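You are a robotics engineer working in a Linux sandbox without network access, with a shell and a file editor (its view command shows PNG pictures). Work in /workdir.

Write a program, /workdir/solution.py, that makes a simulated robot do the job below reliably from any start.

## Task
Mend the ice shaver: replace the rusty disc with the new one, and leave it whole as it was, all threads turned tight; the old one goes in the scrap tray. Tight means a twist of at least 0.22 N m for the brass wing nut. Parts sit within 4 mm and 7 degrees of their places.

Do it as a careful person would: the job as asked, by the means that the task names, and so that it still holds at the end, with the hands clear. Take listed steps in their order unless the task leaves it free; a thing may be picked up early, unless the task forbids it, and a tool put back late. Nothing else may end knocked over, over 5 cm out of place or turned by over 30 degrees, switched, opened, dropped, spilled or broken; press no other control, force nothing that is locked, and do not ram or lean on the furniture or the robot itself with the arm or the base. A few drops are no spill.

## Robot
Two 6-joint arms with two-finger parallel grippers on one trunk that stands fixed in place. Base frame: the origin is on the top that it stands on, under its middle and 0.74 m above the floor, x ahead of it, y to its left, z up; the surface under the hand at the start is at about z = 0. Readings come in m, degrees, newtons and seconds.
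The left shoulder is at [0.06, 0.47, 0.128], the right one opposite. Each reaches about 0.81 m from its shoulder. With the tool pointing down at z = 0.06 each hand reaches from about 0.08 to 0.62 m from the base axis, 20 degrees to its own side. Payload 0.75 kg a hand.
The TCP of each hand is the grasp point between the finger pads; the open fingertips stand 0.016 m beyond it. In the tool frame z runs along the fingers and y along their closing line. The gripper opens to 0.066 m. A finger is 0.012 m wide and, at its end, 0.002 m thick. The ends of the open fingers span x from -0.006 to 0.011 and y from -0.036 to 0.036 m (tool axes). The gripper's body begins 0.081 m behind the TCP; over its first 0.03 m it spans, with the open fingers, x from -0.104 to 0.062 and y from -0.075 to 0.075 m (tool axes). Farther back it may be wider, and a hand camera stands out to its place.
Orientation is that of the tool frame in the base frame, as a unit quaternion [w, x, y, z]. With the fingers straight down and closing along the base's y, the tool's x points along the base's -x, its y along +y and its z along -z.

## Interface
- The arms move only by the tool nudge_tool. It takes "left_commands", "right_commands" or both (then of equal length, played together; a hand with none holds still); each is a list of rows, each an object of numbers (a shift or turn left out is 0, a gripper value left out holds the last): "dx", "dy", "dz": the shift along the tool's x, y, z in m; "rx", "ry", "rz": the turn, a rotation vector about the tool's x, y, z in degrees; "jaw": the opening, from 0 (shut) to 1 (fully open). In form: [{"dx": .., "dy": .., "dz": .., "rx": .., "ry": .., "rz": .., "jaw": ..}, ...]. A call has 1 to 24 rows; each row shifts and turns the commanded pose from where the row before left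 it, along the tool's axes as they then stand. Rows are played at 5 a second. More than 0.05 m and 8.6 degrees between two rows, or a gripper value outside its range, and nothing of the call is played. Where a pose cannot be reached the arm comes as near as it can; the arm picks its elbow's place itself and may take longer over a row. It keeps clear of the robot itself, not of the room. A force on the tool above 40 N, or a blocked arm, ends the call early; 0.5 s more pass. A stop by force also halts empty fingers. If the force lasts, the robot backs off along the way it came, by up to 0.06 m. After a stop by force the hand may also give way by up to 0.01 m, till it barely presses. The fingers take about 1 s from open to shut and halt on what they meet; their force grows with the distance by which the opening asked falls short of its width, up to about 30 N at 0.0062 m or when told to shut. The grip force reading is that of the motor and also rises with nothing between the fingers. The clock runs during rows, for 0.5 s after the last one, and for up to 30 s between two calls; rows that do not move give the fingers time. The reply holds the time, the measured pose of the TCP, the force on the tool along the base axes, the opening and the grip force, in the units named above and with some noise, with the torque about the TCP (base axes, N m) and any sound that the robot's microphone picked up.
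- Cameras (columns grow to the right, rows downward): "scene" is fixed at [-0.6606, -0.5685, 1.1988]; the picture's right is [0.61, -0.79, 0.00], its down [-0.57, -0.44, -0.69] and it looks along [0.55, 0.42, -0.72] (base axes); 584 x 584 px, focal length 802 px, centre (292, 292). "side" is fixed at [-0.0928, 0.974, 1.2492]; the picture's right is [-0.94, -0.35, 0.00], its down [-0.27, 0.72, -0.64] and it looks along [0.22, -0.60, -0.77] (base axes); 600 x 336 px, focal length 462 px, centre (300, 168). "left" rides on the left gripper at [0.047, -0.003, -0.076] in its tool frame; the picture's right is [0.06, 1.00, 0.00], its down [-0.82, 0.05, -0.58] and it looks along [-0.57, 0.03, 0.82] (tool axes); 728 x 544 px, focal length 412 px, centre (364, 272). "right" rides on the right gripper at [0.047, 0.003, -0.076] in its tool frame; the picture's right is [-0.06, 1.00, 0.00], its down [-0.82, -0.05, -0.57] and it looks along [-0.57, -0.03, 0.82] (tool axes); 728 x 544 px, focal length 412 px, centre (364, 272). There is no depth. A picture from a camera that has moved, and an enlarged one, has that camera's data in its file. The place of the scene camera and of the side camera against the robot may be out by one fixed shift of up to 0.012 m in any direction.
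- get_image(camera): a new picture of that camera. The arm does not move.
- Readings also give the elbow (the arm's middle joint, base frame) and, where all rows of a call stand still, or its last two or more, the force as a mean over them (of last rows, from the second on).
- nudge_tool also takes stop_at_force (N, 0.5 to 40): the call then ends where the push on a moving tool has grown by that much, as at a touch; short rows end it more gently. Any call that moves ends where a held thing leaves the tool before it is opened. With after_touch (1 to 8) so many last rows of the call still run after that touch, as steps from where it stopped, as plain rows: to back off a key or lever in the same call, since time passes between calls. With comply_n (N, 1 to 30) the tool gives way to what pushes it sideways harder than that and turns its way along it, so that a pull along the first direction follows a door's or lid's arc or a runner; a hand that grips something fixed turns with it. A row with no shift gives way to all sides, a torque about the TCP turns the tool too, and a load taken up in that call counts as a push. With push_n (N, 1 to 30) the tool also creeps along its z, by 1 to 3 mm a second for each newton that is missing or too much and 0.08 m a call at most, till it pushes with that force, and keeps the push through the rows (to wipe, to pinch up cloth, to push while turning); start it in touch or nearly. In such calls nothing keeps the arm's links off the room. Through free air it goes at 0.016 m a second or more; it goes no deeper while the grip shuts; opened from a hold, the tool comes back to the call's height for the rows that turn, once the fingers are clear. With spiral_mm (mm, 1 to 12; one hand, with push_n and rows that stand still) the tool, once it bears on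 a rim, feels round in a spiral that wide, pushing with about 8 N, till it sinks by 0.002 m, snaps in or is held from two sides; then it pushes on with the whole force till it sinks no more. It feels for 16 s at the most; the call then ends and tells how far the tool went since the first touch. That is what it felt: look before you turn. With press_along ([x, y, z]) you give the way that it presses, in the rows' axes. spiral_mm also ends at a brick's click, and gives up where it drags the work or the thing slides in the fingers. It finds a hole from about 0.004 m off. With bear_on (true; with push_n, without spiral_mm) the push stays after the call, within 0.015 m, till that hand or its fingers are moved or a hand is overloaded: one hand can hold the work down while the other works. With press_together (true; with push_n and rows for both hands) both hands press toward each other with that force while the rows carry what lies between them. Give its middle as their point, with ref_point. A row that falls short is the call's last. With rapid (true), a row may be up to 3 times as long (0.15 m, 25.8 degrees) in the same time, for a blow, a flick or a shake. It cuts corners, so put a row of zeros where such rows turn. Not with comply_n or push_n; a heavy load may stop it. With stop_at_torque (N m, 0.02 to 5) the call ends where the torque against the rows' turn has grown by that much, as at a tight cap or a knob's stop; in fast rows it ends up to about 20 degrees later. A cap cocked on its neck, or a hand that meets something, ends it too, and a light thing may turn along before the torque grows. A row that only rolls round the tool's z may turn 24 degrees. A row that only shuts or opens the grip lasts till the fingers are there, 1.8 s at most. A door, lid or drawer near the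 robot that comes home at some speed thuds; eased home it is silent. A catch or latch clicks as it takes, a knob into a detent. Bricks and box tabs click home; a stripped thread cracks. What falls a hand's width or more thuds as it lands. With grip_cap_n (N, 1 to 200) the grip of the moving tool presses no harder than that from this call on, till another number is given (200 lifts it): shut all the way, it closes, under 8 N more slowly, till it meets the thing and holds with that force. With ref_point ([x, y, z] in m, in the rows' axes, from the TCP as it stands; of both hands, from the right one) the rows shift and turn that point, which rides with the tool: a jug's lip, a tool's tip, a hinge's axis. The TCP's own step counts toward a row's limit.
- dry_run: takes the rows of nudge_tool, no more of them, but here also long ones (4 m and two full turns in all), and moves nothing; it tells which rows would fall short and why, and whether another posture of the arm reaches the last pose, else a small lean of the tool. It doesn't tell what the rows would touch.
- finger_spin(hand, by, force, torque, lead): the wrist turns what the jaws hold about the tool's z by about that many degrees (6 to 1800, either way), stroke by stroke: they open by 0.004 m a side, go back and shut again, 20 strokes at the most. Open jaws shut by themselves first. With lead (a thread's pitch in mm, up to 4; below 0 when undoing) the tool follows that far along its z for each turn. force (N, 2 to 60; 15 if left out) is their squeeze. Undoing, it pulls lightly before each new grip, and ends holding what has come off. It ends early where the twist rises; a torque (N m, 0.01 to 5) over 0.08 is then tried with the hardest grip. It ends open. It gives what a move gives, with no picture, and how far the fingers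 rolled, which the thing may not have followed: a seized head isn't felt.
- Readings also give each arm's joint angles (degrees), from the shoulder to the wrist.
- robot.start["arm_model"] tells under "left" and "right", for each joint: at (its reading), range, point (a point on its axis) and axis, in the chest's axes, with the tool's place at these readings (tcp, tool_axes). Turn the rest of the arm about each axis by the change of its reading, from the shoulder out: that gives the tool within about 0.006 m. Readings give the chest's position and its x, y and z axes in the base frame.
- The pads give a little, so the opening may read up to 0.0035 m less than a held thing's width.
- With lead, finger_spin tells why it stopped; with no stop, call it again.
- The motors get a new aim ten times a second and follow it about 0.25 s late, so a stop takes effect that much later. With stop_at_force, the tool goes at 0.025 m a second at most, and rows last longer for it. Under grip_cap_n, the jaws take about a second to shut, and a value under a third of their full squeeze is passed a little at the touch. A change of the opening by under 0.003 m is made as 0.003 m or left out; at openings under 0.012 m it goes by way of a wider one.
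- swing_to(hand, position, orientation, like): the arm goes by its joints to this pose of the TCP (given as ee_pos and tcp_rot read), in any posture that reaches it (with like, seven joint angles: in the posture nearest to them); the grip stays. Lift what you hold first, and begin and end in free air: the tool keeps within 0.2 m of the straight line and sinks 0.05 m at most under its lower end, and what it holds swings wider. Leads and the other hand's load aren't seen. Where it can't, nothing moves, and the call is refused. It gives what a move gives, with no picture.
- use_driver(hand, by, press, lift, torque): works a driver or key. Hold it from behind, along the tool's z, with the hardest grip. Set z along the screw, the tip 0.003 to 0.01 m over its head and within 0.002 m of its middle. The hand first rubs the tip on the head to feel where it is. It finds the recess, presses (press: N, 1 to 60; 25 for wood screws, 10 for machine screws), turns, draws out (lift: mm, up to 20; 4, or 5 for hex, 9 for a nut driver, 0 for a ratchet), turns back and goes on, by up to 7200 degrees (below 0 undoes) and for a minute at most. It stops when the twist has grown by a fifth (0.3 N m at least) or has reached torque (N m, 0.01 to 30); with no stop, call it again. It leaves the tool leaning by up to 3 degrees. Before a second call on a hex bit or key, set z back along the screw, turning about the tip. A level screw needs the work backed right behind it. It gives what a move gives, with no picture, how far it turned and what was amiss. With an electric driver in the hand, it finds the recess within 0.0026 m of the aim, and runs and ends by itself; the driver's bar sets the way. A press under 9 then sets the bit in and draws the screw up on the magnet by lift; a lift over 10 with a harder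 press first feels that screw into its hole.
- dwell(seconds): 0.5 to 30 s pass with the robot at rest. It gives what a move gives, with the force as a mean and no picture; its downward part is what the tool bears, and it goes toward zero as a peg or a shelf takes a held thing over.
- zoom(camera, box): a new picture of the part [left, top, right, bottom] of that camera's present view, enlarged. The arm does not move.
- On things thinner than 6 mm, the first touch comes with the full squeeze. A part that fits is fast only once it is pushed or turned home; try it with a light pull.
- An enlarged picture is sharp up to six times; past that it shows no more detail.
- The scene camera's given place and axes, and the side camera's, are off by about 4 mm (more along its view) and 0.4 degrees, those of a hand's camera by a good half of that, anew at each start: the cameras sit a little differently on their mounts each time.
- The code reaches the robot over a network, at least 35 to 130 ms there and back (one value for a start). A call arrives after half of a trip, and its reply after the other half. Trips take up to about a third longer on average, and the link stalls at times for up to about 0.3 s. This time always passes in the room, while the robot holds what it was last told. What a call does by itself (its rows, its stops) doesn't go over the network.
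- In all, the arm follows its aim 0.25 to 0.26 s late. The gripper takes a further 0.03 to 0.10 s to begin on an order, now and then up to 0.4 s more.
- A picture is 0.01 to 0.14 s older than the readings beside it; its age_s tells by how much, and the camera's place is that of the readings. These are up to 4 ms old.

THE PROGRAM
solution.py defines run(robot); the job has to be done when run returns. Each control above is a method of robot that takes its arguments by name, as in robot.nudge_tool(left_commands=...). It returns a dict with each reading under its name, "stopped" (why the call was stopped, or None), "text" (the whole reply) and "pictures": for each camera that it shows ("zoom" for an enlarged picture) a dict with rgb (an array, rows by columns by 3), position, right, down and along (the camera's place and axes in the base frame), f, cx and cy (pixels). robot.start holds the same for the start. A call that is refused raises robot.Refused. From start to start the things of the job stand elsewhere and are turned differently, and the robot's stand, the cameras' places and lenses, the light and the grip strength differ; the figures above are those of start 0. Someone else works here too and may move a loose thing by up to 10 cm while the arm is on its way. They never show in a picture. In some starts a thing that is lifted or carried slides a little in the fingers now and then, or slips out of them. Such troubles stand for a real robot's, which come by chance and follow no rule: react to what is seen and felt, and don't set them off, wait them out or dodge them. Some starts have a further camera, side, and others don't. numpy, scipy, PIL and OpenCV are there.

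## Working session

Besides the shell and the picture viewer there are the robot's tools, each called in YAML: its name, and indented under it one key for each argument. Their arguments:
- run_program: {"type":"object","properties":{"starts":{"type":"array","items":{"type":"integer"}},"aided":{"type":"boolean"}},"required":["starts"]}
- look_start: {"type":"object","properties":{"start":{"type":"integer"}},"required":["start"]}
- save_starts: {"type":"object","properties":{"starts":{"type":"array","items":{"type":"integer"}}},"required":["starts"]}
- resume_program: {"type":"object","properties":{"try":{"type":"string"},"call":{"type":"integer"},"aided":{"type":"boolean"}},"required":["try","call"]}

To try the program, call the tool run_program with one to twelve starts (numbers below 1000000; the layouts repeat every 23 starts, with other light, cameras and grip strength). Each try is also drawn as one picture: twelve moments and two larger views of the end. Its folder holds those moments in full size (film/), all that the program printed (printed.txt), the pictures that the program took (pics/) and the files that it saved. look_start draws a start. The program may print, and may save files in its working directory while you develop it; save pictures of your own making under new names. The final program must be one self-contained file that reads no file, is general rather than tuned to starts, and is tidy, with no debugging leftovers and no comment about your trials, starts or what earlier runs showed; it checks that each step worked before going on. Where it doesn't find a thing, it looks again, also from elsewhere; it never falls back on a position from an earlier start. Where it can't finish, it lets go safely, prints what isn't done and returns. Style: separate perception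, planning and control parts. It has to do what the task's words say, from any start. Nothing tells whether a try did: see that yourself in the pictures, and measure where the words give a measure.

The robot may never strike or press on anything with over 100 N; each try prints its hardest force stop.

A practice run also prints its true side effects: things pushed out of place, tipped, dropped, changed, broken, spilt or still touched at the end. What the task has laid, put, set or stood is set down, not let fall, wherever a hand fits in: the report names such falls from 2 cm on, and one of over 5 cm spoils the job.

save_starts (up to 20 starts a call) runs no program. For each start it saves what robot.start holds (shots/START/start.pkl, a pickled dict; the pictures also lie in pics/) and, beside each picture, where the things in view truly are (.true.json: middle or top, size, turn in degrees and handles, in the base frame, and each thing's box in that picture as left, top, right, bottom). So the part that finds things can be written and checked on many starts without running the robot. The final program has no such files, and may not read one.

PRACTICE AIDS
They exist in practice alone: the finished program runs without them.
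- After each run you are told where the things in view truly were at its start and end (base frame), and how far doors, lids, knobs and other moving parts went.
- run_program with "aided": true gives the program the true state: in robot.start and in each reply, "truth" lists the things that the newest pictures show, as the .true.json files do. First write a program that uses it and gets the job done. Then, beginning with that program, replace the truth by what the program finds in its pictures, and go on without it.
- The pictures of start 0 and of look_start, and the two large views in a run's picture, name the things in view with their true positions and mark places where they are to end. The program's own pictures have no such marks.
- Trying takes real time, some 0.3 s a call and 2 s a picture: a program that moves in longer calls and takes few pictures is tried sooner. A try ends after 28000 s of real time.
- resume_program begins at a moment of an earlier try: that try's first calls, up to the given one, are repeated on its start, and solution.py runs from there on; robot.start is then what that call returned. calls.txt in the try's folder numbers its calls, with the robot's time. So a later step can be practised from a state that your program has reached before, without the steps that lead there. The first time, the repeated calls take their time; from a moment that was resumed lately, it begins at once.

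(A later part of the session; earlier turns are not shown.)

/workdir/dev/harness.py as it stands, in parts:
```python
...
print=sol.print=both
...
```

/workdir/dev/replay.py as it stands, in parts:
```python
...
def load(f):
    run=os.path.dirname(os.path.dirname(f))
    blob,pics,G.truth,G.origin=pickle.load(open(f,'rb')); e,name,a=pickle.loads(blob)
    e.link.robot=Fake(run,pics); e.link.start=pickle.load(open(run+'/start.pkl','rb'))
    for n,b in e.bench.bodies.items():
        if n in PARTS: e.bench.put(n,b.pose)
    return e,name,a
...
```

```bash
cd /workdir && cat src/80_job.py; cat /tmp/t2.py; cat /tmp/t3.py; cat dev/harness.py; cat lg
```

```text
# =============================================================================
# The job
# =============================================================================

def views(*rows):
    return [pose(row[:3], down(*row[3:])) for row in rows]


# Poses from which each hand sees the shaver: x, y, z, heading and lean.
VIEWS = {"left": views((0.03, 0.13, 0.31, -80, 0), (0.10, 0.06, 0.28, -130, 0), (-0.03, 0.10, 0.29, -40, 0),
                       (0.12, 0.0, 0.27, -180, 0), (0.03, 0.17, 0.20, -100, 10), (0.0, 0.04, 0.29, -90, 0)),
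         "right": views((0.16, -0.25, 0.27, 90, 0), (0.10, -0.18, 0.26, 115, 10), (0.12, -0.24, 0.15, 100, 35),
                        (0.17, -0.15, 0.16, 135, 35))}
WATCH, = views((0.16, -0.30, 0.25, 118, 30))


class Job:
    """The steps of the job.  Each can be begun again from whatever state a failure has left."""

    TRIES = 5

    def __init__(self, robot):
        self.link, self.bench = Link(robot), Bench()
        self.left, self.right = self.link.arms
        self.eyes, self.planner = Eyes(self.link, self.bench), Planner(self.bench, self.link.arms)
        self.worker = Worker(self.bench, self.eyes, self.planner)
        self.driver = NutDriver(self.worker, self.left)

    def steps(self):
        steps = [("find the shaver", self.find_shaver), ("calibrate the hands", self.calibrate),
                 ("look over the table", self.survey)]
        steps += [(f"take off the {name}", partial(self.take_off, name)) for name in (*reversed(STACK), OLD_DISC)]
        steps += [(f"put the {OLD_DISC} in the {TRAY}", self.scrap)]
        steps += [(f"fit the {name}", partial(self.fasten if name in NUTS else self.put_on, name))
                  for name in (NEW_DISC, *STACK)]
        return steps + [("check the shaver", self.check)]

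    def find_shaver(self):
        for _ in self.worker.tour(self.left):
            pictures = self.eyes.overview()
            if self.eyes.find_shaver(pictures):
                pictures = self.eyes.overview()
                self.eyes.discover(pictures, LEAFLET, np.array([0.3, 0.2, 0]))
                self.eyes.discover(pictures, TRAY, self.right.foot)
                return
        raise Failure("the shaver is not to be found")

    def calibrate(self):
        self.worker.travel(self.right, WATCH)
        for arm in self.left, self.right:
            self.worker.travel(arm, VIEWS[arm.side][0])
            for width in (0.03, OPENING):
                arm.jaws(width)
                self.eyes.sight_fingers(arm)
            self.eyes.sight_shaver(arm)
            for _ in self.worker.visits(arm, VIEWS[arm.side][1:]):
                self.eyes.sight_shaver(arm)
            if len(arm.calibration.sightings) < 3:
                raise Failure(f"the {arm.side} hand does not see the shaver")
            self.worker.travel(arm, WATCH if arm is self.right else VIEWS[arm.side][0])

    def watch(self):
        """Have the right hand's camera watch the shaver."""
        if not self.eyes.watcher:
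            self.worker.travel(self.right, WATCH)
            self.right.jaws(OPENING)
            if self.eyes.sight_shaver(self.right):
                self.eyes.watcher = self.right

    def survey(self):
        """Find the new disc, and where the table is free."""
        self.eyes.note_ground(self.eyes.overview())
        for _ in self.worker.tour(self.left):
            picture = self.left.picture()
            for name in LEAFLET, NEW_DISC:
                self.eyes.discover([picture], name, self.left.foot)
            self.eyes.note_ground([picture])
        if NEW_DISC not in self.bench.bodies:
            raise Failure(f"the {NEW_DISC} is not to be found")

    def take_off(self, name):
        self.watch()
        if self.bench.in_shaver(name) and name in NUTS:
            self.driver.unscrew(name)
        elif self.bench.in_shaver(name):
            self.worker.pick(self.left, name)
        elif not self.left.load:
            self.worker.hover(self.left, name)
        if self.left.load:
            self.worker.park(self.left, taker=self.right if name == OLD_DISC else None)

    def fetch_old_disc(self):
        """Have the right hand take the old disc; the left lays it nearer if need be."""
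        try:
            self.worker.pick(self.right, OLD_DISC)
        except NoWay:
            self.worker.travel(self.right, WATCH)
            self.worker.pick(self.left, OLD_DISC)
            self.worker.park(self.left, taker=self.right)
            raise

    def scrap(self):
        arm, worker, bench = self.right, self.worker, self.bench

        def binned():
            return OLD_DISC in bench.bodies and bench.in_tray(bench.pose(OLD_DISC))

        def over_tray(height):
            places = [raised(bench.resting(TRAY, bench.pose(TRAY)), height) @ pose(yaw=yaw) for yaw in (0, 180)]
            return min(places, key=lambda place: abs(arm.posture_for(place @ inverse(arm.load.pose))[5]))

        self.eyes.watcher = None
        worker.travel(self.left, next(self.planner.lookouts(self.left)))
        if not arm.load:
            worker.find(arm, TRAY, lambda: pose(position(bench.pose(TRAY)) + [0, -0.05, 0.16], down(90)))
            if binned() and self.eyes.locate(arm, OLD_DISC) and binned():
                return
            self.fetch_old_disc()
        worker.find(arm, TRAY, lambda: over_tray(0.045) @ inverse(arm.load.pose))
        self.eyes.check_load(arm)
        arm.settle(over_tray(0.035) @ inverse(arm.load.pose), across=2 * MM, along=3 * MM)
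        worker.lay_down(arm, over_tray(TRAY_FLOOR))
        if not binned():
            raise Failure(f"the {OLD_DISC} does not lie in the {TRAY}")

    def seated(self, name):
        """Whether a part, as last measured, is at home in the shaver."""
        if not self.bench.in_shaver(name):
            return False
        part, frame = PARTS[name], self.bench.pose(name)
        miss = difference(frame, part.home)
        askew = name not in NUTS and abs(wrap(yaw_of(frame), min(part.period, 90))) > 6 and name != DRUM
        return norm(miss[:2]) < 3.3 * MM and abs(miss[2]) < 1.5 * MM and tilt_of(frame) < 4 and not askew

    def put_on(self, name):
        self.watch()
        self.worker.fetch(self.left, name)
        self.worker.insert(self.left)
        if not self.seated(name):
            raise Failure(f"the {name} does not sit right")

    def fasten(self, name):
        self.watch()
        if self.bench.in_shaver(name):
            self.worker.straddle(self.left, name)
        else:
            self.worker.fetch(self.left, name)
            self.driver.start_thread()
        self.driver.run_down(name)
        self.driver.tighten(name)
        if not self.seated(name):
            self.driver.unscrew(name)
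            raise Failure(f"the {name} jammed before it was down")

    def check(self):
        self.worker.travel(self.left, VIEWS["left"][0])
        self.eyes.measure(self.left, WHEEL)
        amiss = [name for name in (NEW_DISC, *STACK) if not self.seated(name)]
        if amiss:
            raise Failure(f"out of place: {', '.join(amiss)}")

    def back_off(self):
        """After a failure: stop pushing, take note of a lost part, and draw the working hands up."""
        for arm in self.link.arms:
            if arm is not self.eyes.watcher:
                self.worker.back_off(arm)

    def attempt(self, step, afresh=False):
        for _ in range(self.TRIES):
            try:
                if afresh:
                    self.back_off()
                step()
                return True
            except Failure as failure:
                print(f"    {failure}")
                afresh = True
        return False

    def give_up(self):
        """Lay down whatever the hands hold, and draw them clear."""
        for arm in self.link.arms:
            for way in self.worker.park, self.worker.let_go:
                self.attempt(lambda: arm.load and way(arm), afresh=True)

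    def do(self):
        steps = self.steps()
        for index, (title, step) in enumerate(steps):
            print(title)
            if not self.attempt(step):
                self.give_up()
                print("Not done: " + "; ".join(title for title, _ in steps[index:]))
                return
        print("Done.")


def run(robot):
    Job(robot).do()
import sys,glob; sys.path.insert(0,'/workdir/dev')
from replay import *
import harness,sol
harness.log=lambda *a:None
from multiprocessing import Pool
def overlap(picture,body,others,detail=40):
    pixels=np.clip(picture.project(corners_of([body])),0,picture.size-1)
    low,high=pixels.min(0),pixels.max(0)
    ticks=np.linspace(1.2*low-0.2*high,1.2*high-0.2*low,detail)
    px=np.stack(np.meshgrid(*ticks.T),-1).reshape(-1,2); px=px[picture.shows(px,0)]
    if len(px)<20: return 0,0
    rays=picture.rays(px); own,rest=cast([body],picture.eye,rays),cast(others,picture.eye,rays)
    main=body.solids[0].material
    inside=(own.distance<rest.distance)&(own.material==main)
    alike={DARK:(DARK,FINGER,HOLE),STEEL:(STEEL,WHITE),WHITE:(STEEL,WHITE)}.get(main,(main,))
    outside=(own.distance>=rest.distance)&~np.isin(rest.material,alike)
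    c,r=np.round(px).astype(int).T; seen=picture.likeness(main)[r,c]
    return seen[inside].sum(),inside.sum()+seen[outside].sum()
def iou(pics,e,name,P):
    sc=e.scene(); sc.pop(name,None)
    a,b=np.sum([overlap(p,Body(PARTS[name].solids,P),list(sc.values())) for p in pics],0); return a/(b+1e-9)
def one(f):
    rng=np.random.default_rng(len(f)+int(f.split('/')[-1][:4]))
    try: e,kind,a=load(f)
    except Exception as x: return []
    e.turns={n:yaw_of(b.pose) for n,b in e.bench.bodies.items()}
    name=a[1] if len(a)>1 else a[0].load.name
    if name not in NUTS and rng.random()>.3: return []
    before=e.scene()[name].pose
    try: getattr(e,kind)(*a)
    except Failure: pass
    pictures,scene,names,movers,reach,r=G.fits[0]
    pics=[p.seen_from(moved(p.camera,[m for m in movers if p in m.pictures])) for p in pictures]
    P=e.scene()[name].pose; out=[]
    P,s=e.match(pics,name,[P],e.play(name),4)
    out.append((name,kind,1,s.share,s.count,iou(pics,e,name,P),f))
    for k in range(2):
        d=rng.normal(size=6); d[:3]*=rng.uniform(.008,.02)/norm(d[:3]); d[3:]*=(3,3,30)
        Q,s=e.match(pics,name,[motion(d,centre_of(Body(PARTS[name].solids,P)))@P],e.play(name),12)
        dist=np.linalg.norm((corners_of([Body(PARTS[name].solids,Q)])[:,None]-corners_of([Body(PARTS[name].solids,P)])),axis=2).min(1).mean()
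        px=max(norm(p.project(centre_of(Body(PARTS[name].solids,Q)))-p.project(centre_of(Body(PARTS[name].solids,P)))) for p in pics)
        if px>12: out.append((name,kind,0,s.share,s.count,iou(pics,e,name,Q),f))
    return out
if __name__=='__main__':
    fs=[f for r in('027_start14','027_start4','028_start106','028_start111','028_start107','028_start112','028_start113','028_start105','027_start17') for f in sorted(glob.glob(f'/workdir/runs/{r}/snaps/*.pkl')) if f.endswith(('measure.pkl','check_load.pkl','locate.pkl'))]
    print(len(fs))
    with Pool(2) as p: R=sum(p.map(one,fs,8),[])
    pickle.dump(R,open('/tmp/R.pkl','wb'))
import pickle,numpy as np
R=pickle.load(open('/tmp/R.pkl','rb'))
np.set_printoptions(precision=2,suppress=True,floatmode='fixed')
key=lambda r:r[0].split()[-1] if 'disc' not in r[0] else r[0]
for k in sorted({key(r) for r in R}):
    for good in (1,0):
        a=np.array([(r[3],r[5]) for r in R if key(r)==k and r[2]==good])
        q=(0,5,50) if good else (50,95,100)
        print('%-10s %d n=%3d share %s iou %s sum %s'%(k,good,len(a),np.percentile(a[:,0],q),np.percentile(a[:,1],q),np.percentile(a.mean(1),q)))
import pickle,time,traceback,os,sys,functools
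import numpy as np, cv2
import sol
from sol import *
np.set_printoptions(precision=1,suppress=True,linewidth=200,floatmode='fixed',sign=' ')
S6=np.repeat([1000,1],3)
class G: n=0; t=0; truth=[]; origin=None; pics=[]; depth=0; job=None; last=None; fits=[]; live=False; steps=[]
import builtins
def both(*a,**k):
    if G.live:
        with open('log.txt','a') as f: builtins.print(*a,file=f)
    if not G.live or not str(a[0]).startswith(('  [','==')): builtins.print('%d:'%G.n,*a,flush=True)
print=sol.print=both
def log(*a): print('  [%4d %5.0f]'%(G.n,G.t),*a)
class Wrap:
    def __init__(s,robot): s.r=robot; s.start=robot.start; s.Refused=robot.Refused
    def __getattr__(s,name):
        def f(**k):
            G.n+=1; r=getattr(s.r,name)(**k)
            G.t=r.get('time_s',G.t)
            if r.get('truth'): G.truth=r['truth']
            if name in('get_image','zoom'):
                (c,p),=r['pictures'].items(); G.pics.append((G.n,c,{k:v for k,v in p.items() if k!='rgb'}))
            else: G.last=r
            tx=r.get('text','')
            if r.get('stopped'): log('STOPPED',r['stopped'],'|',tx[:300].replace('\n',' / '))
            elif any(w in tx for w in('sound','thud','click','crack','short','reach')): log('TEXT',[l for l in tx.split('\n') if any(w in l for w in('sound','thud','click','crack','short','reach'))])
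            return r
        return f
sol.Link.__getstate__=lambda s:{k:v for k,v in s.__dict__.items() if k not in('robot','start')}
def fmt(P): return '(%.1f %.1f %.1f y%.1f t%.1f)'%(*(P[:3,3]*1000),yaw_of(P),tilt_of(P))
def fmtT(T): return '(%.1f %.1f %.1f h%.1f t%.1f)'%(*(T[:3,3]*1000),heading_of(T),180-tilt_of(T))
TN={WHEEL:'hand wheel',NUTS[0]:'brass wing nut',NUTS[1]:'brass wing nut',LEAFLET:'shaver leaflet'}
def true(name,P):
    ts=[t for t in G.truth if t['name']==TN.get(name,name)]
    if not ts or G.origin is None: return ''
    t=min(ts,key=lambda t:norm(np.array(t['centre'])-G.origin-P[:3,3]))
    c=(np.array(t['centre'])-G.origin)*1000; z=t['foot_top_z'][0]*1000
    me=corners_of([Body(PARTS[name].solids,P)]); mc=apply(P,centre_of(Body(PARTS[name].solids,pose())))*1000
    return 'true(%.0f %.0f %.0f y%.0f t%d) err(%.1f %.1f %.1f y%.0f)'%(c[0],c[1],z,wrap(t['yaw']+90),t['tilt'],*(mc-c),wrap(yaw_of(P)-t['yaw']-90,PARTS[name].period))
_fit=sol.fit
def fit_(pictures,scene,names,movers,reach=6.0):
    r=_fit(pictures,scene,names,movers,reach); G.fits.append((pictures,dict(scene),names,movers,reach,r)); return r
sol.fit=fit_
def short(n): return n[0][0]+str(n[1]) if isinstance(n,tuple) else n.split()[-1][:5] if n not in NUTS else n[0]+'nut'
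def sup(r): return ' '.join('%s %.2f/%d'%(short(n),*s) for n,s in r.items())
def eyes(name):
    f=getattr(sol.Eyes,name)
    @functools.wraps(f)
    def g(s,*a):
        top=G.depth==0; G.depth+=1; n0=G.n; t0=time.process_time()
        if top:
            G.fits=[]; pics=G.pics; G.pics=[]
            blob=pickle.dumps((s,name,a)) if G.live else None
            arm=a[0] if isinstance(a[0],sol.Arm) else None; T0=arm and arm.tool; W0=s.watcher and s.watcher.tool
        r='FAIL'
        try: r=f(s,*a); return r
        finally:
            G.depth-=1
            if top:
                if blob:
                    os.makedirs('snaps',exist_ok=True); G.k=getattr(G,'k',0)+1
                    pickle.dump((blob,G.pics,G.truth,G.origin),open('snaps/%04d_%03d_%s.pkl'%(n0+1,G.k,name),'wb'))
                nm=next((x for x in a if isinstance(x,str)),arm and arm.load and arm.load.name)
                sc=s.scene(); out=[name,arm.side[0] if arm else '',nm or '',(fmt(r) if name=='spot' else '') if isinstance(r,np.ndarray) else '' if r is None else r]
                if nm in sc: out+=[fmt(sc[nm].pose),true(nm,sc[nm].pose)]
                if arm and arm.load: out+=['grip',fmtT(inverse(arm.load.pose))]
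                if name in('measure','sight_shaver'): out+=['dT',difference(arm.tool,T0)*S6]
                if name=='measure' and W0 is not None: out+=['dW',difference(s.watcher.tool,W0)[:3]*1000]
                if name=='sight_fingers': out+=[arm.calibration.mount[:3,3]*1000]
                if name=='find_shaver': out+=[fmt(inverse(s.link.arms[0].calibration.stand))]
                fs=G.fits
                if len(fs)>4: out+=['|',' '.join('%.2f'%overall(x[5].values()).share for x in fs),'/%d'%overall(fs[-1][5].values()).count]
                else: out+=['|',' ; '.join(sup(x[5]) for x in fs)]
                log(*out,'%.1fs'%(time.process_time()-t0))
    setattr(sol.Eyes,name,g)
for n in('find_shaver','sight_fingers','sight_shaver','spot','locate','check_load','measure'): eyes(n)
def traced(cls,name,say):
    f=getattr(cls,name)
    @functools.wraps(f)
    def g(s,*a,**k):
        n0=G.n; t0=time.process_time(); r='FAIL'; G.steps0=len(G.steps)
        try: r=f(s,*a,**k); return r
        finally:
            m=say(s,a,r,G.n-n0,time.process_time()-t0)
            if m: log(name,m)
    setattr(cls,name,g)
def force(arm): return 'F%s'%np.array(G.last[arm.side+'_force'])
traced(sol.Arm,'settle',lambda s,a,r,n,t:n and '%d %s'%(n,difference(a[0],s.tool)*S6))
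traced(sol.Arm,'move',lambda s,a,r,n,t:G.steps.append(np.r_[difference(a[0],s.tool)[:3]*1000,G.last[s.side+'_force'][2]]))
traced(sol.Arm,'feel_to',lambda s,a,r,n,t:'%s %s %s lagz %s Fz %s xy %s'%(r,fmtT(s.tool),force(s),np.array(G.steps[-n:])[:,2],np.array(G.steps[-n:])[:,3],np.array(G.steps[-1][:2])))
traced(sol.Arm,'jaws',lambda s,a,r,n,t:a[0]==0 and '%.1f %s %s'%(s.width*1000,fmtT(s.tool),force(s)))
traced(sol.Arm,'roll',lambda s,a,r,n,t:'%.0f %s tw %.2f lag %.2f w %.1f %s'%(a[0],fmtT(s.tool),s.twist,(s.joints-s.aim)[5],s.width*1000,force(s)))
traced(sol.Arm,'steady_twist',lambda s,a,r,n,t:'%.3f'%r)
traced(sol.Worker,'travel',lambda s,a,r,n,t:'%s %s %d calls miss %s %.1fs'%(a[0].side[0],fmtT(a[1]),n,difference(a[1],a[0].tool)*S6,t))
traced(sol.Planner,'parking',lambda s,a,r,n,t:'%s %.1fs'%(fmt(r) if isinstance(r,np.ndarray) else r,t))
traced(sol.NutDriver,'yields',lambda s,a,r,n,t:'%s %s %s'%(r,fmtT(s.arm.tool),force(s.arm)))
_send=sol.Arm.send
def send_(s,rows,aims,**k):
    j0=s.joints; a0=s.aim
    try: return _send(s,rows,aims,**k)
    finally:
        with open('trace.txt','a') as f:
            f.write('%d %.2f %s %d '%(G.n,G.t,s.side[0],len(rows))+' '.join('%.3f'%v for v in np.r_[a0,s.aim,j0,s.joints,s.middle,s.band,G.last[s.side+'_force'],G.last[s.side+'_wrist_torque']])+' '+(s.load.name.replace(' ','_') if s.load else '-')+'\n')
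sol.Arm.send=send_
def run(robot,state,last):
    G.live=True
    w=Wrap(robot); first=0
    if state:
        job,first,G.n,G.origin,start=pickle.load(open(state,'rb')); job.link.robot=w; job.link.start=start
        for a in job.link.arms: a.read(robot.start); a.__dict__.setdefault('shut',False)
        job.planner.__dict__.setdefault('shunned',[])
        for n,b in job.bench.bodies.items():
            if n in PARTS: job.bench.put(n,b.pose)
    else:
        job=Job(w)
        G.truth=robot.start.get('truth',[])
        c=[t for t in G.truth if t['name']=='cross bar']
        if c: G.origin=np.array([*np.round(c[0]['centre'][:2],2),0])
    pickle.dump(job.link.start,open('start.pkl','wb'))
    if isinstance(last,str):
        try: exec(open(last).read(),{**globals(),'job':job})
        except Exception: print(traceback.format_exc())
        return
    steps=job.steps(); t0=time.time()
    try:
        for i,(title,step) in enumerate(steps):
            if i<first: continue
            pickle.dump((job,i,G.n,G.origin,job.link.start),open('state_%d.pkl'%i,'wb'))
            print('== %d %s (call %d, %.0f s real)'%(i,title,G.n,time.time()-t0),flush=True)
            if i>last: return
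            if not job.attempt(step):
                print('NOT DONE'); job.give_up(); return
        print('DONE (call %d, %.0f s real, cpu %.0f)'%(G.n,time.time()-t0,time.process_time()))
    except Exception: print(traceback.format_exc())
#!/bin/bash
# lg RUN FROM TO [width]
d=$(ls -d /workdir/runs/$1* | head -1); f=$d/log.txt; [ -f $f ] || f=$d/printed.txt
awk -v a=$2 -v b=$3 '{ if (match($0,/^  \[ *[0-9]+/)) n=substr($0,4,RLENGTH-3)+0; if (n>=a && n<=b) print }' $f | cut -c1-${4:-250}
```

```bash
cd /workdir && python3 /tmp/t3.py; cat > /tmp/t4.py <<'E'
import pickle,numpy as np
R=pickle.load(open('/tmp/R.pkl','rb'))
np.set_printoptions(precision=2,suppress=True,floatmode='fixed',linewidth=200)
for c in (.45,.5,.55,.6):
  for good in (1,0):
    a=np.array([(r[3],r[5]) for r in R if 'nut' in r[0] and r[2]==good]); s=np.sort(a[:,0]*np.minimum(1,a[:,1]/c))
    print(c,good,len(s),s[:8] if good else s[-8:])
import collections
d=collections.defaultdict(list)
for r in R:
    if 'nut' in r[0] and r[2]==1: d[r[6].split('/')[3],r[1]].append(r[5])
for k in sorted(d): print(k,len(d[k]),np.percentile(d[k],(0,50,100)))
E
python3 /tmp/t4.py; cat dev/replay.py; cat dev/lint.py | head -40
```

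```text
bar        1 n= 20 share [0.88 0.91 0.95] iou [0.59 0.60 0.77] sum [0.77 0.77 0.86]
bar        0 n= 38 share [0.30 0.39 0.43] iou [0.29 0.43 0.53] sum [0.30 0.38 0.48]
drum       1 n= 18 share [0.87 0.92 0.98] iou [0.24 0.25 0.53] sum [0.58 0.60 0.76]
drum       0 n= 35 share [0.40 0.52 0.59] iou [0.44 0.56 0.58] sum [0.41 0.52 0.55]
new disc   1 n=  4 share [0.93 0.93 0.95] iou [0.65 0.66 0.75] sum [0.79 0.80 0.85]
new disc   0 n=  7 share [0.25 0.31 0.32] iou [0.50 0.69 0.72] sum [0.38 0.48 0.49]
nut        1 n=180 share [0.72 0.81 0.92] iou [0.42 0.49 0.58] sum [0.63 0.68 0.75]
nut        0 n=350 share [0.46 0.68 0.81] iou [0.19 0.31 0.40] sum [0.32 0.47 0.55]
rusty disc 1 n= 19 share [0.91 0.92 0.96] iou [0.84 0.84 0.90] sum [0.90 0.90 0.93]
rusty disc 0 n= 36 share [0.40 0.56 0.57] iou [0.67 0.77 0.80] sum [0.53 0.64 0.64]
spindle    1 n= 22 share [0.83 0.85 0.94] iou [0.72 0.72 0.77] sum [0.78 0.80 0.85]
spindle    0 n= 35 share [0.26 0.65 0.73] iou [0.64 0.75 0.79] sum [0.46 0.68 0.71]
tray       1 n=  3 share [0.82 0.82 0.84] iou [0.29 0.29 0.29] sum [0.56 0.56 0.56]
tray       0 n=  4 share [0.35 0.40 0.41] iou [0.25 0.31 0.32] sum [0.29 0.33 0.34]
wheel      1 n= 20 share [0.85 0.89 0.94] iou [0.47 0.58 0.66] sum [0.70 0.75 0.79]
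wheel      0 n= 38 share [0.41 0.48 0.56] iou [0.36 0.48 0.50] sum [0.38 0.44 0.53]
0.45 1 180 [0.72 0.73 0.75 0.75 0.76 0.80 0.80 0.80]
0.45 0 350 [0.44 0.45 0.45 0.46 0.50 0.51 0.52 0.52]
0.5 1 180 [0.72 0.72 0.73 0.75 0.75 0.76 0.80 0.80]
0.5 0 350 [0.40 0.40 0.41 0.42 0.45 0.46 0.47 0.47]
0.55 1 180 [0.66 0.70 0.72 0.74 0.75 0.75 0.75 0.76]
0.55 0 350 [0.36 0.37 0.37 0.38 0.41 0.42 0.43 0.43]
0.6 1 180 [0.60 0.64 0.66 0.67 0.69 0.69 0.70 0.70]
0.6 0 350 [0.33 0.34 0.34 0.35 0.38 0.38 0.39 0.39]
('027_start14', 'check_load') 6 [0.52 0.59 0.63]
('027_start14', 'locate') 6 [0.42 0.48 0.53]
('027_start14', 'measure') 27 [0.52 0.57 0.68]
('027_start17', 'check_load') 7 [0.50 0.57 0.65]
('027_start17', 'locate') 6 [0.44 0.49 0.51]
('027_start17', 'measure') 30 [0.44 0.59 0.68]
('027_start4', 'check_load') 6 [0.52 0.60 0.67]
('027_start4', 'locate') 6 [0.46 0.50 0.52]
('027_start4', 'measure') 26 [0.53 0.61 0.71]
('028_start105', 'check_load') 4 [0.45 0.60 0.67]
('028_start105', 'locate') 2 [0.52 0.53 0.54]
('028_start105', 'measure') 10 [0.54 0.62 0.67]
('028_start106', 'measure') 5 [0.56 0.58 0.68]
('028_start107', 'measure') 4 [0.51 0.52 0.63]
('028_start111', 'measure') 3 [0.51 0.55 0.65]
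('028_start112', 'check_load') 4 [0.50 0.60 0.67]
('028_start112', 'locate') 2 [0.50 0.51 0.52]
('028_start112', 'measure') 10 [0.54 0.63 0.68]
('028_start113', 'check_load') 4 [0.49 0.58 0.65]
('028_start113', 'locate') 2 [0.51 0.52 0.53]
('028_start113', 'measure') 10 [0.54 0.62 0.67]
"""replay.py RUN CALL... : re-run the looks at these calls with the present code and draw them to /tmp/a.png"""
import sys,glob,os; sys.path.insert(0,'/workdir/dev')
from harness import *
from PIL import Image
def overlay(pic,groups,others=(),scale=1.3,spacing=3):
    im=cv2.resize(pic.rgb.astype(np.uint8),None,fx=scale,fy=scale,interpolation=cv2.INTER_CUBIC)
    cols=[(0,255,255),(0,255,0),(255,0,255),(60,120,255),(255,255,255),(255,255,0),(255,128,0)]
    for k,b in enumerate(groups):
        if not any(s.trust>0 for s in b.solids): continue
        e,_=visible_edges(pic,[b],[g for g in groups if g is not b]+list(others),spacing)
        for p in (pic.project(e.point)+0.5)*scale-0.5:
            cv2.circle(im,(int(round(p[0]*16)),int(round(p[1]*16))),8,cols[k%len(cols)],-1,cv2.LINE_AA,4)
    return im
def sheet(ims,cols,out='/tmp/a.png',maxw=1900):
    h=max(i.shape[0] for i in ims);w=max(i.shape[1] for i in ims); cols=min(cols,len(ims))
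    W=np.zeros((h*((len(ims)+cols-1)//cols),w*cols,3),np.uint8)
    for k,i in enumerate(ims): W[(k//cols)*h:(k//cols)*h+i.shape[0],(k%cols)*w:(k%cols)*w+i.shape[1]]=i
    if W.shape[1]>maxw: W=cv2.resize(W,None,fx=maxw/W.shape[1],fy=maxw/W.shape[1],interpolation=cv2.INTER_AREA)
    Image.fromarray(W).save(out)
def picfile(run,n):
    calls=[int(l.split()[0]) for l in open(run+'/calls.txt') if l.split() and l.split()[-1] in('get_image','zoom')]
    files=sorted((f for f in glob.glob(run+'/pics/*.png') if not os.path.basename(f).startswith('000')),key=lambda f:int(os.path.basename(f).split('_')[0]))
    return dict(zip(calls[::-1],files[::-1]))[n]
class Fake:
    def __init__(s,run,pics): s.run,s.pics=run,list(pics)
    def get_image(s,**k):
        n,c,d=s.pics.pop(0); G.n=n
        return {'pictures':{c:{**d,'rgb':np.array(Image.open(picfile(s.run,n)).convert("RGB"))}}}
    zoom=get_image
def rundir(r): return glob.glob(f'/workdir/runs/{r}*')[0] if not os.path.isdir(r) else r
def load(f):
    run=os.path.dirname(os.path.dirname(f))
    blob,pics,G.truth,G.origin=pickle.load(open(f,'rb')); e,name,a=pickle.loads(blob)
    e.link.robot=Fake(run,pics); e.link.start=pickle.load(open(run+'/start.pkl','rb'))
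    for n,b in e.bench.bodies.items():
        if n in PARTS: e.bench.put(n,b.pose)
    return e,name,a
def replay(f):
    e,name,a=load(f)
    try: getattr(e,name)(*a)
    except Failure as x: print('   ',x)
    return e,name,a
def drawn(fitted):
    pictures,scene,names,movers,reach,r=fitted
    B={n:Body(b.solids,moved(b.pose,[m for m in movers if n in m.bodies])) for n,b in scene.items()}
    return [overlay(p.seen_from(moved(p.camera,[m for m in movers if p in m.pictures])),[B[n] for n in names],[b for n,b in B.items() if n not in names]) for p in pictures]
def snap(run,call): return [f for f in sorted(glob.glob(rundir(run)+'/snaps/*.pkl')) if int(os.path.basename(f)[:4])<=call][-1]
if __name__=='__main__':
    ims=[]
    for c in sys.argv[2:]:
        f=snap(sys.argv[1],int(c)) if '_' not in c else glob.glob(rundir(sys.argv[1])+f'/snaps/*{c}*')[0]
        e,name,a=replay(f)
        if G.fits: ims+=drawn(G.fits[-1] if name in('measure','check_load') else max(G.fits,key=lambda x:overall(x[5].values()).share))
    sheet(ims,2)
import ast,symtable,builtins,re,collections
src=open('/workdir/dev/sol.py').read(); tree=ast.parse(src); top=symtable.symtable(src,'s','exec')
defined={s.get_name() for s in top.get_symbols() if s.is_assigned() or s.is_imported() or s.is_namespace()}|set(dir(builtins))
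def walk(t):
    for s in t.get_symbols():
        if s.is_global() and s.get_name() not in defined: print('undefined',s.get_name(),'in',t.get_name())
    for c in t.get_children(): walk(c)
walk(top)
words=collections.Counter(re.findall(r'[A-Za-z_]\w*',src))
attrs={n.attr for n in ast.walk(tree) if isinstance(n,ast.Attribute)}
for n in ast.walk(tree):
    if isinstance(n,(ast.FunctionDef,ast.ClassDef)) and words[n.name]<2: print('unused',n.name)
for n in defined-set(dir(builtins)):
    if words[n]<2: print('unused',n)
meths={n.name for n in ast.walk(tree) if isinstance(n,ast.FunctionDef)}|{n.attr for n in ast.walk(tree) if isinstance(n,ast.Attribute) and isinstance(n.ctx,ast.Store)}|{n.id for n in ast.walk(tree) if isinstance(n,ast.Name) and isinstance(n.ctx,ast.Store)}
for n in ast.walk(tree):
    if isinstance(n,ast.Attribute) and n.attr not in meths and ast.unparse(n.value).split('.')[-1] in('self','arm','worker','eyes','bench','planner','driver','left','right','calibration','link'): print('no attr',ast.unparse(n))
print('long lines:',[i+1 for i,l in enumerate(src.split('\n')) if len(l)>120])
```

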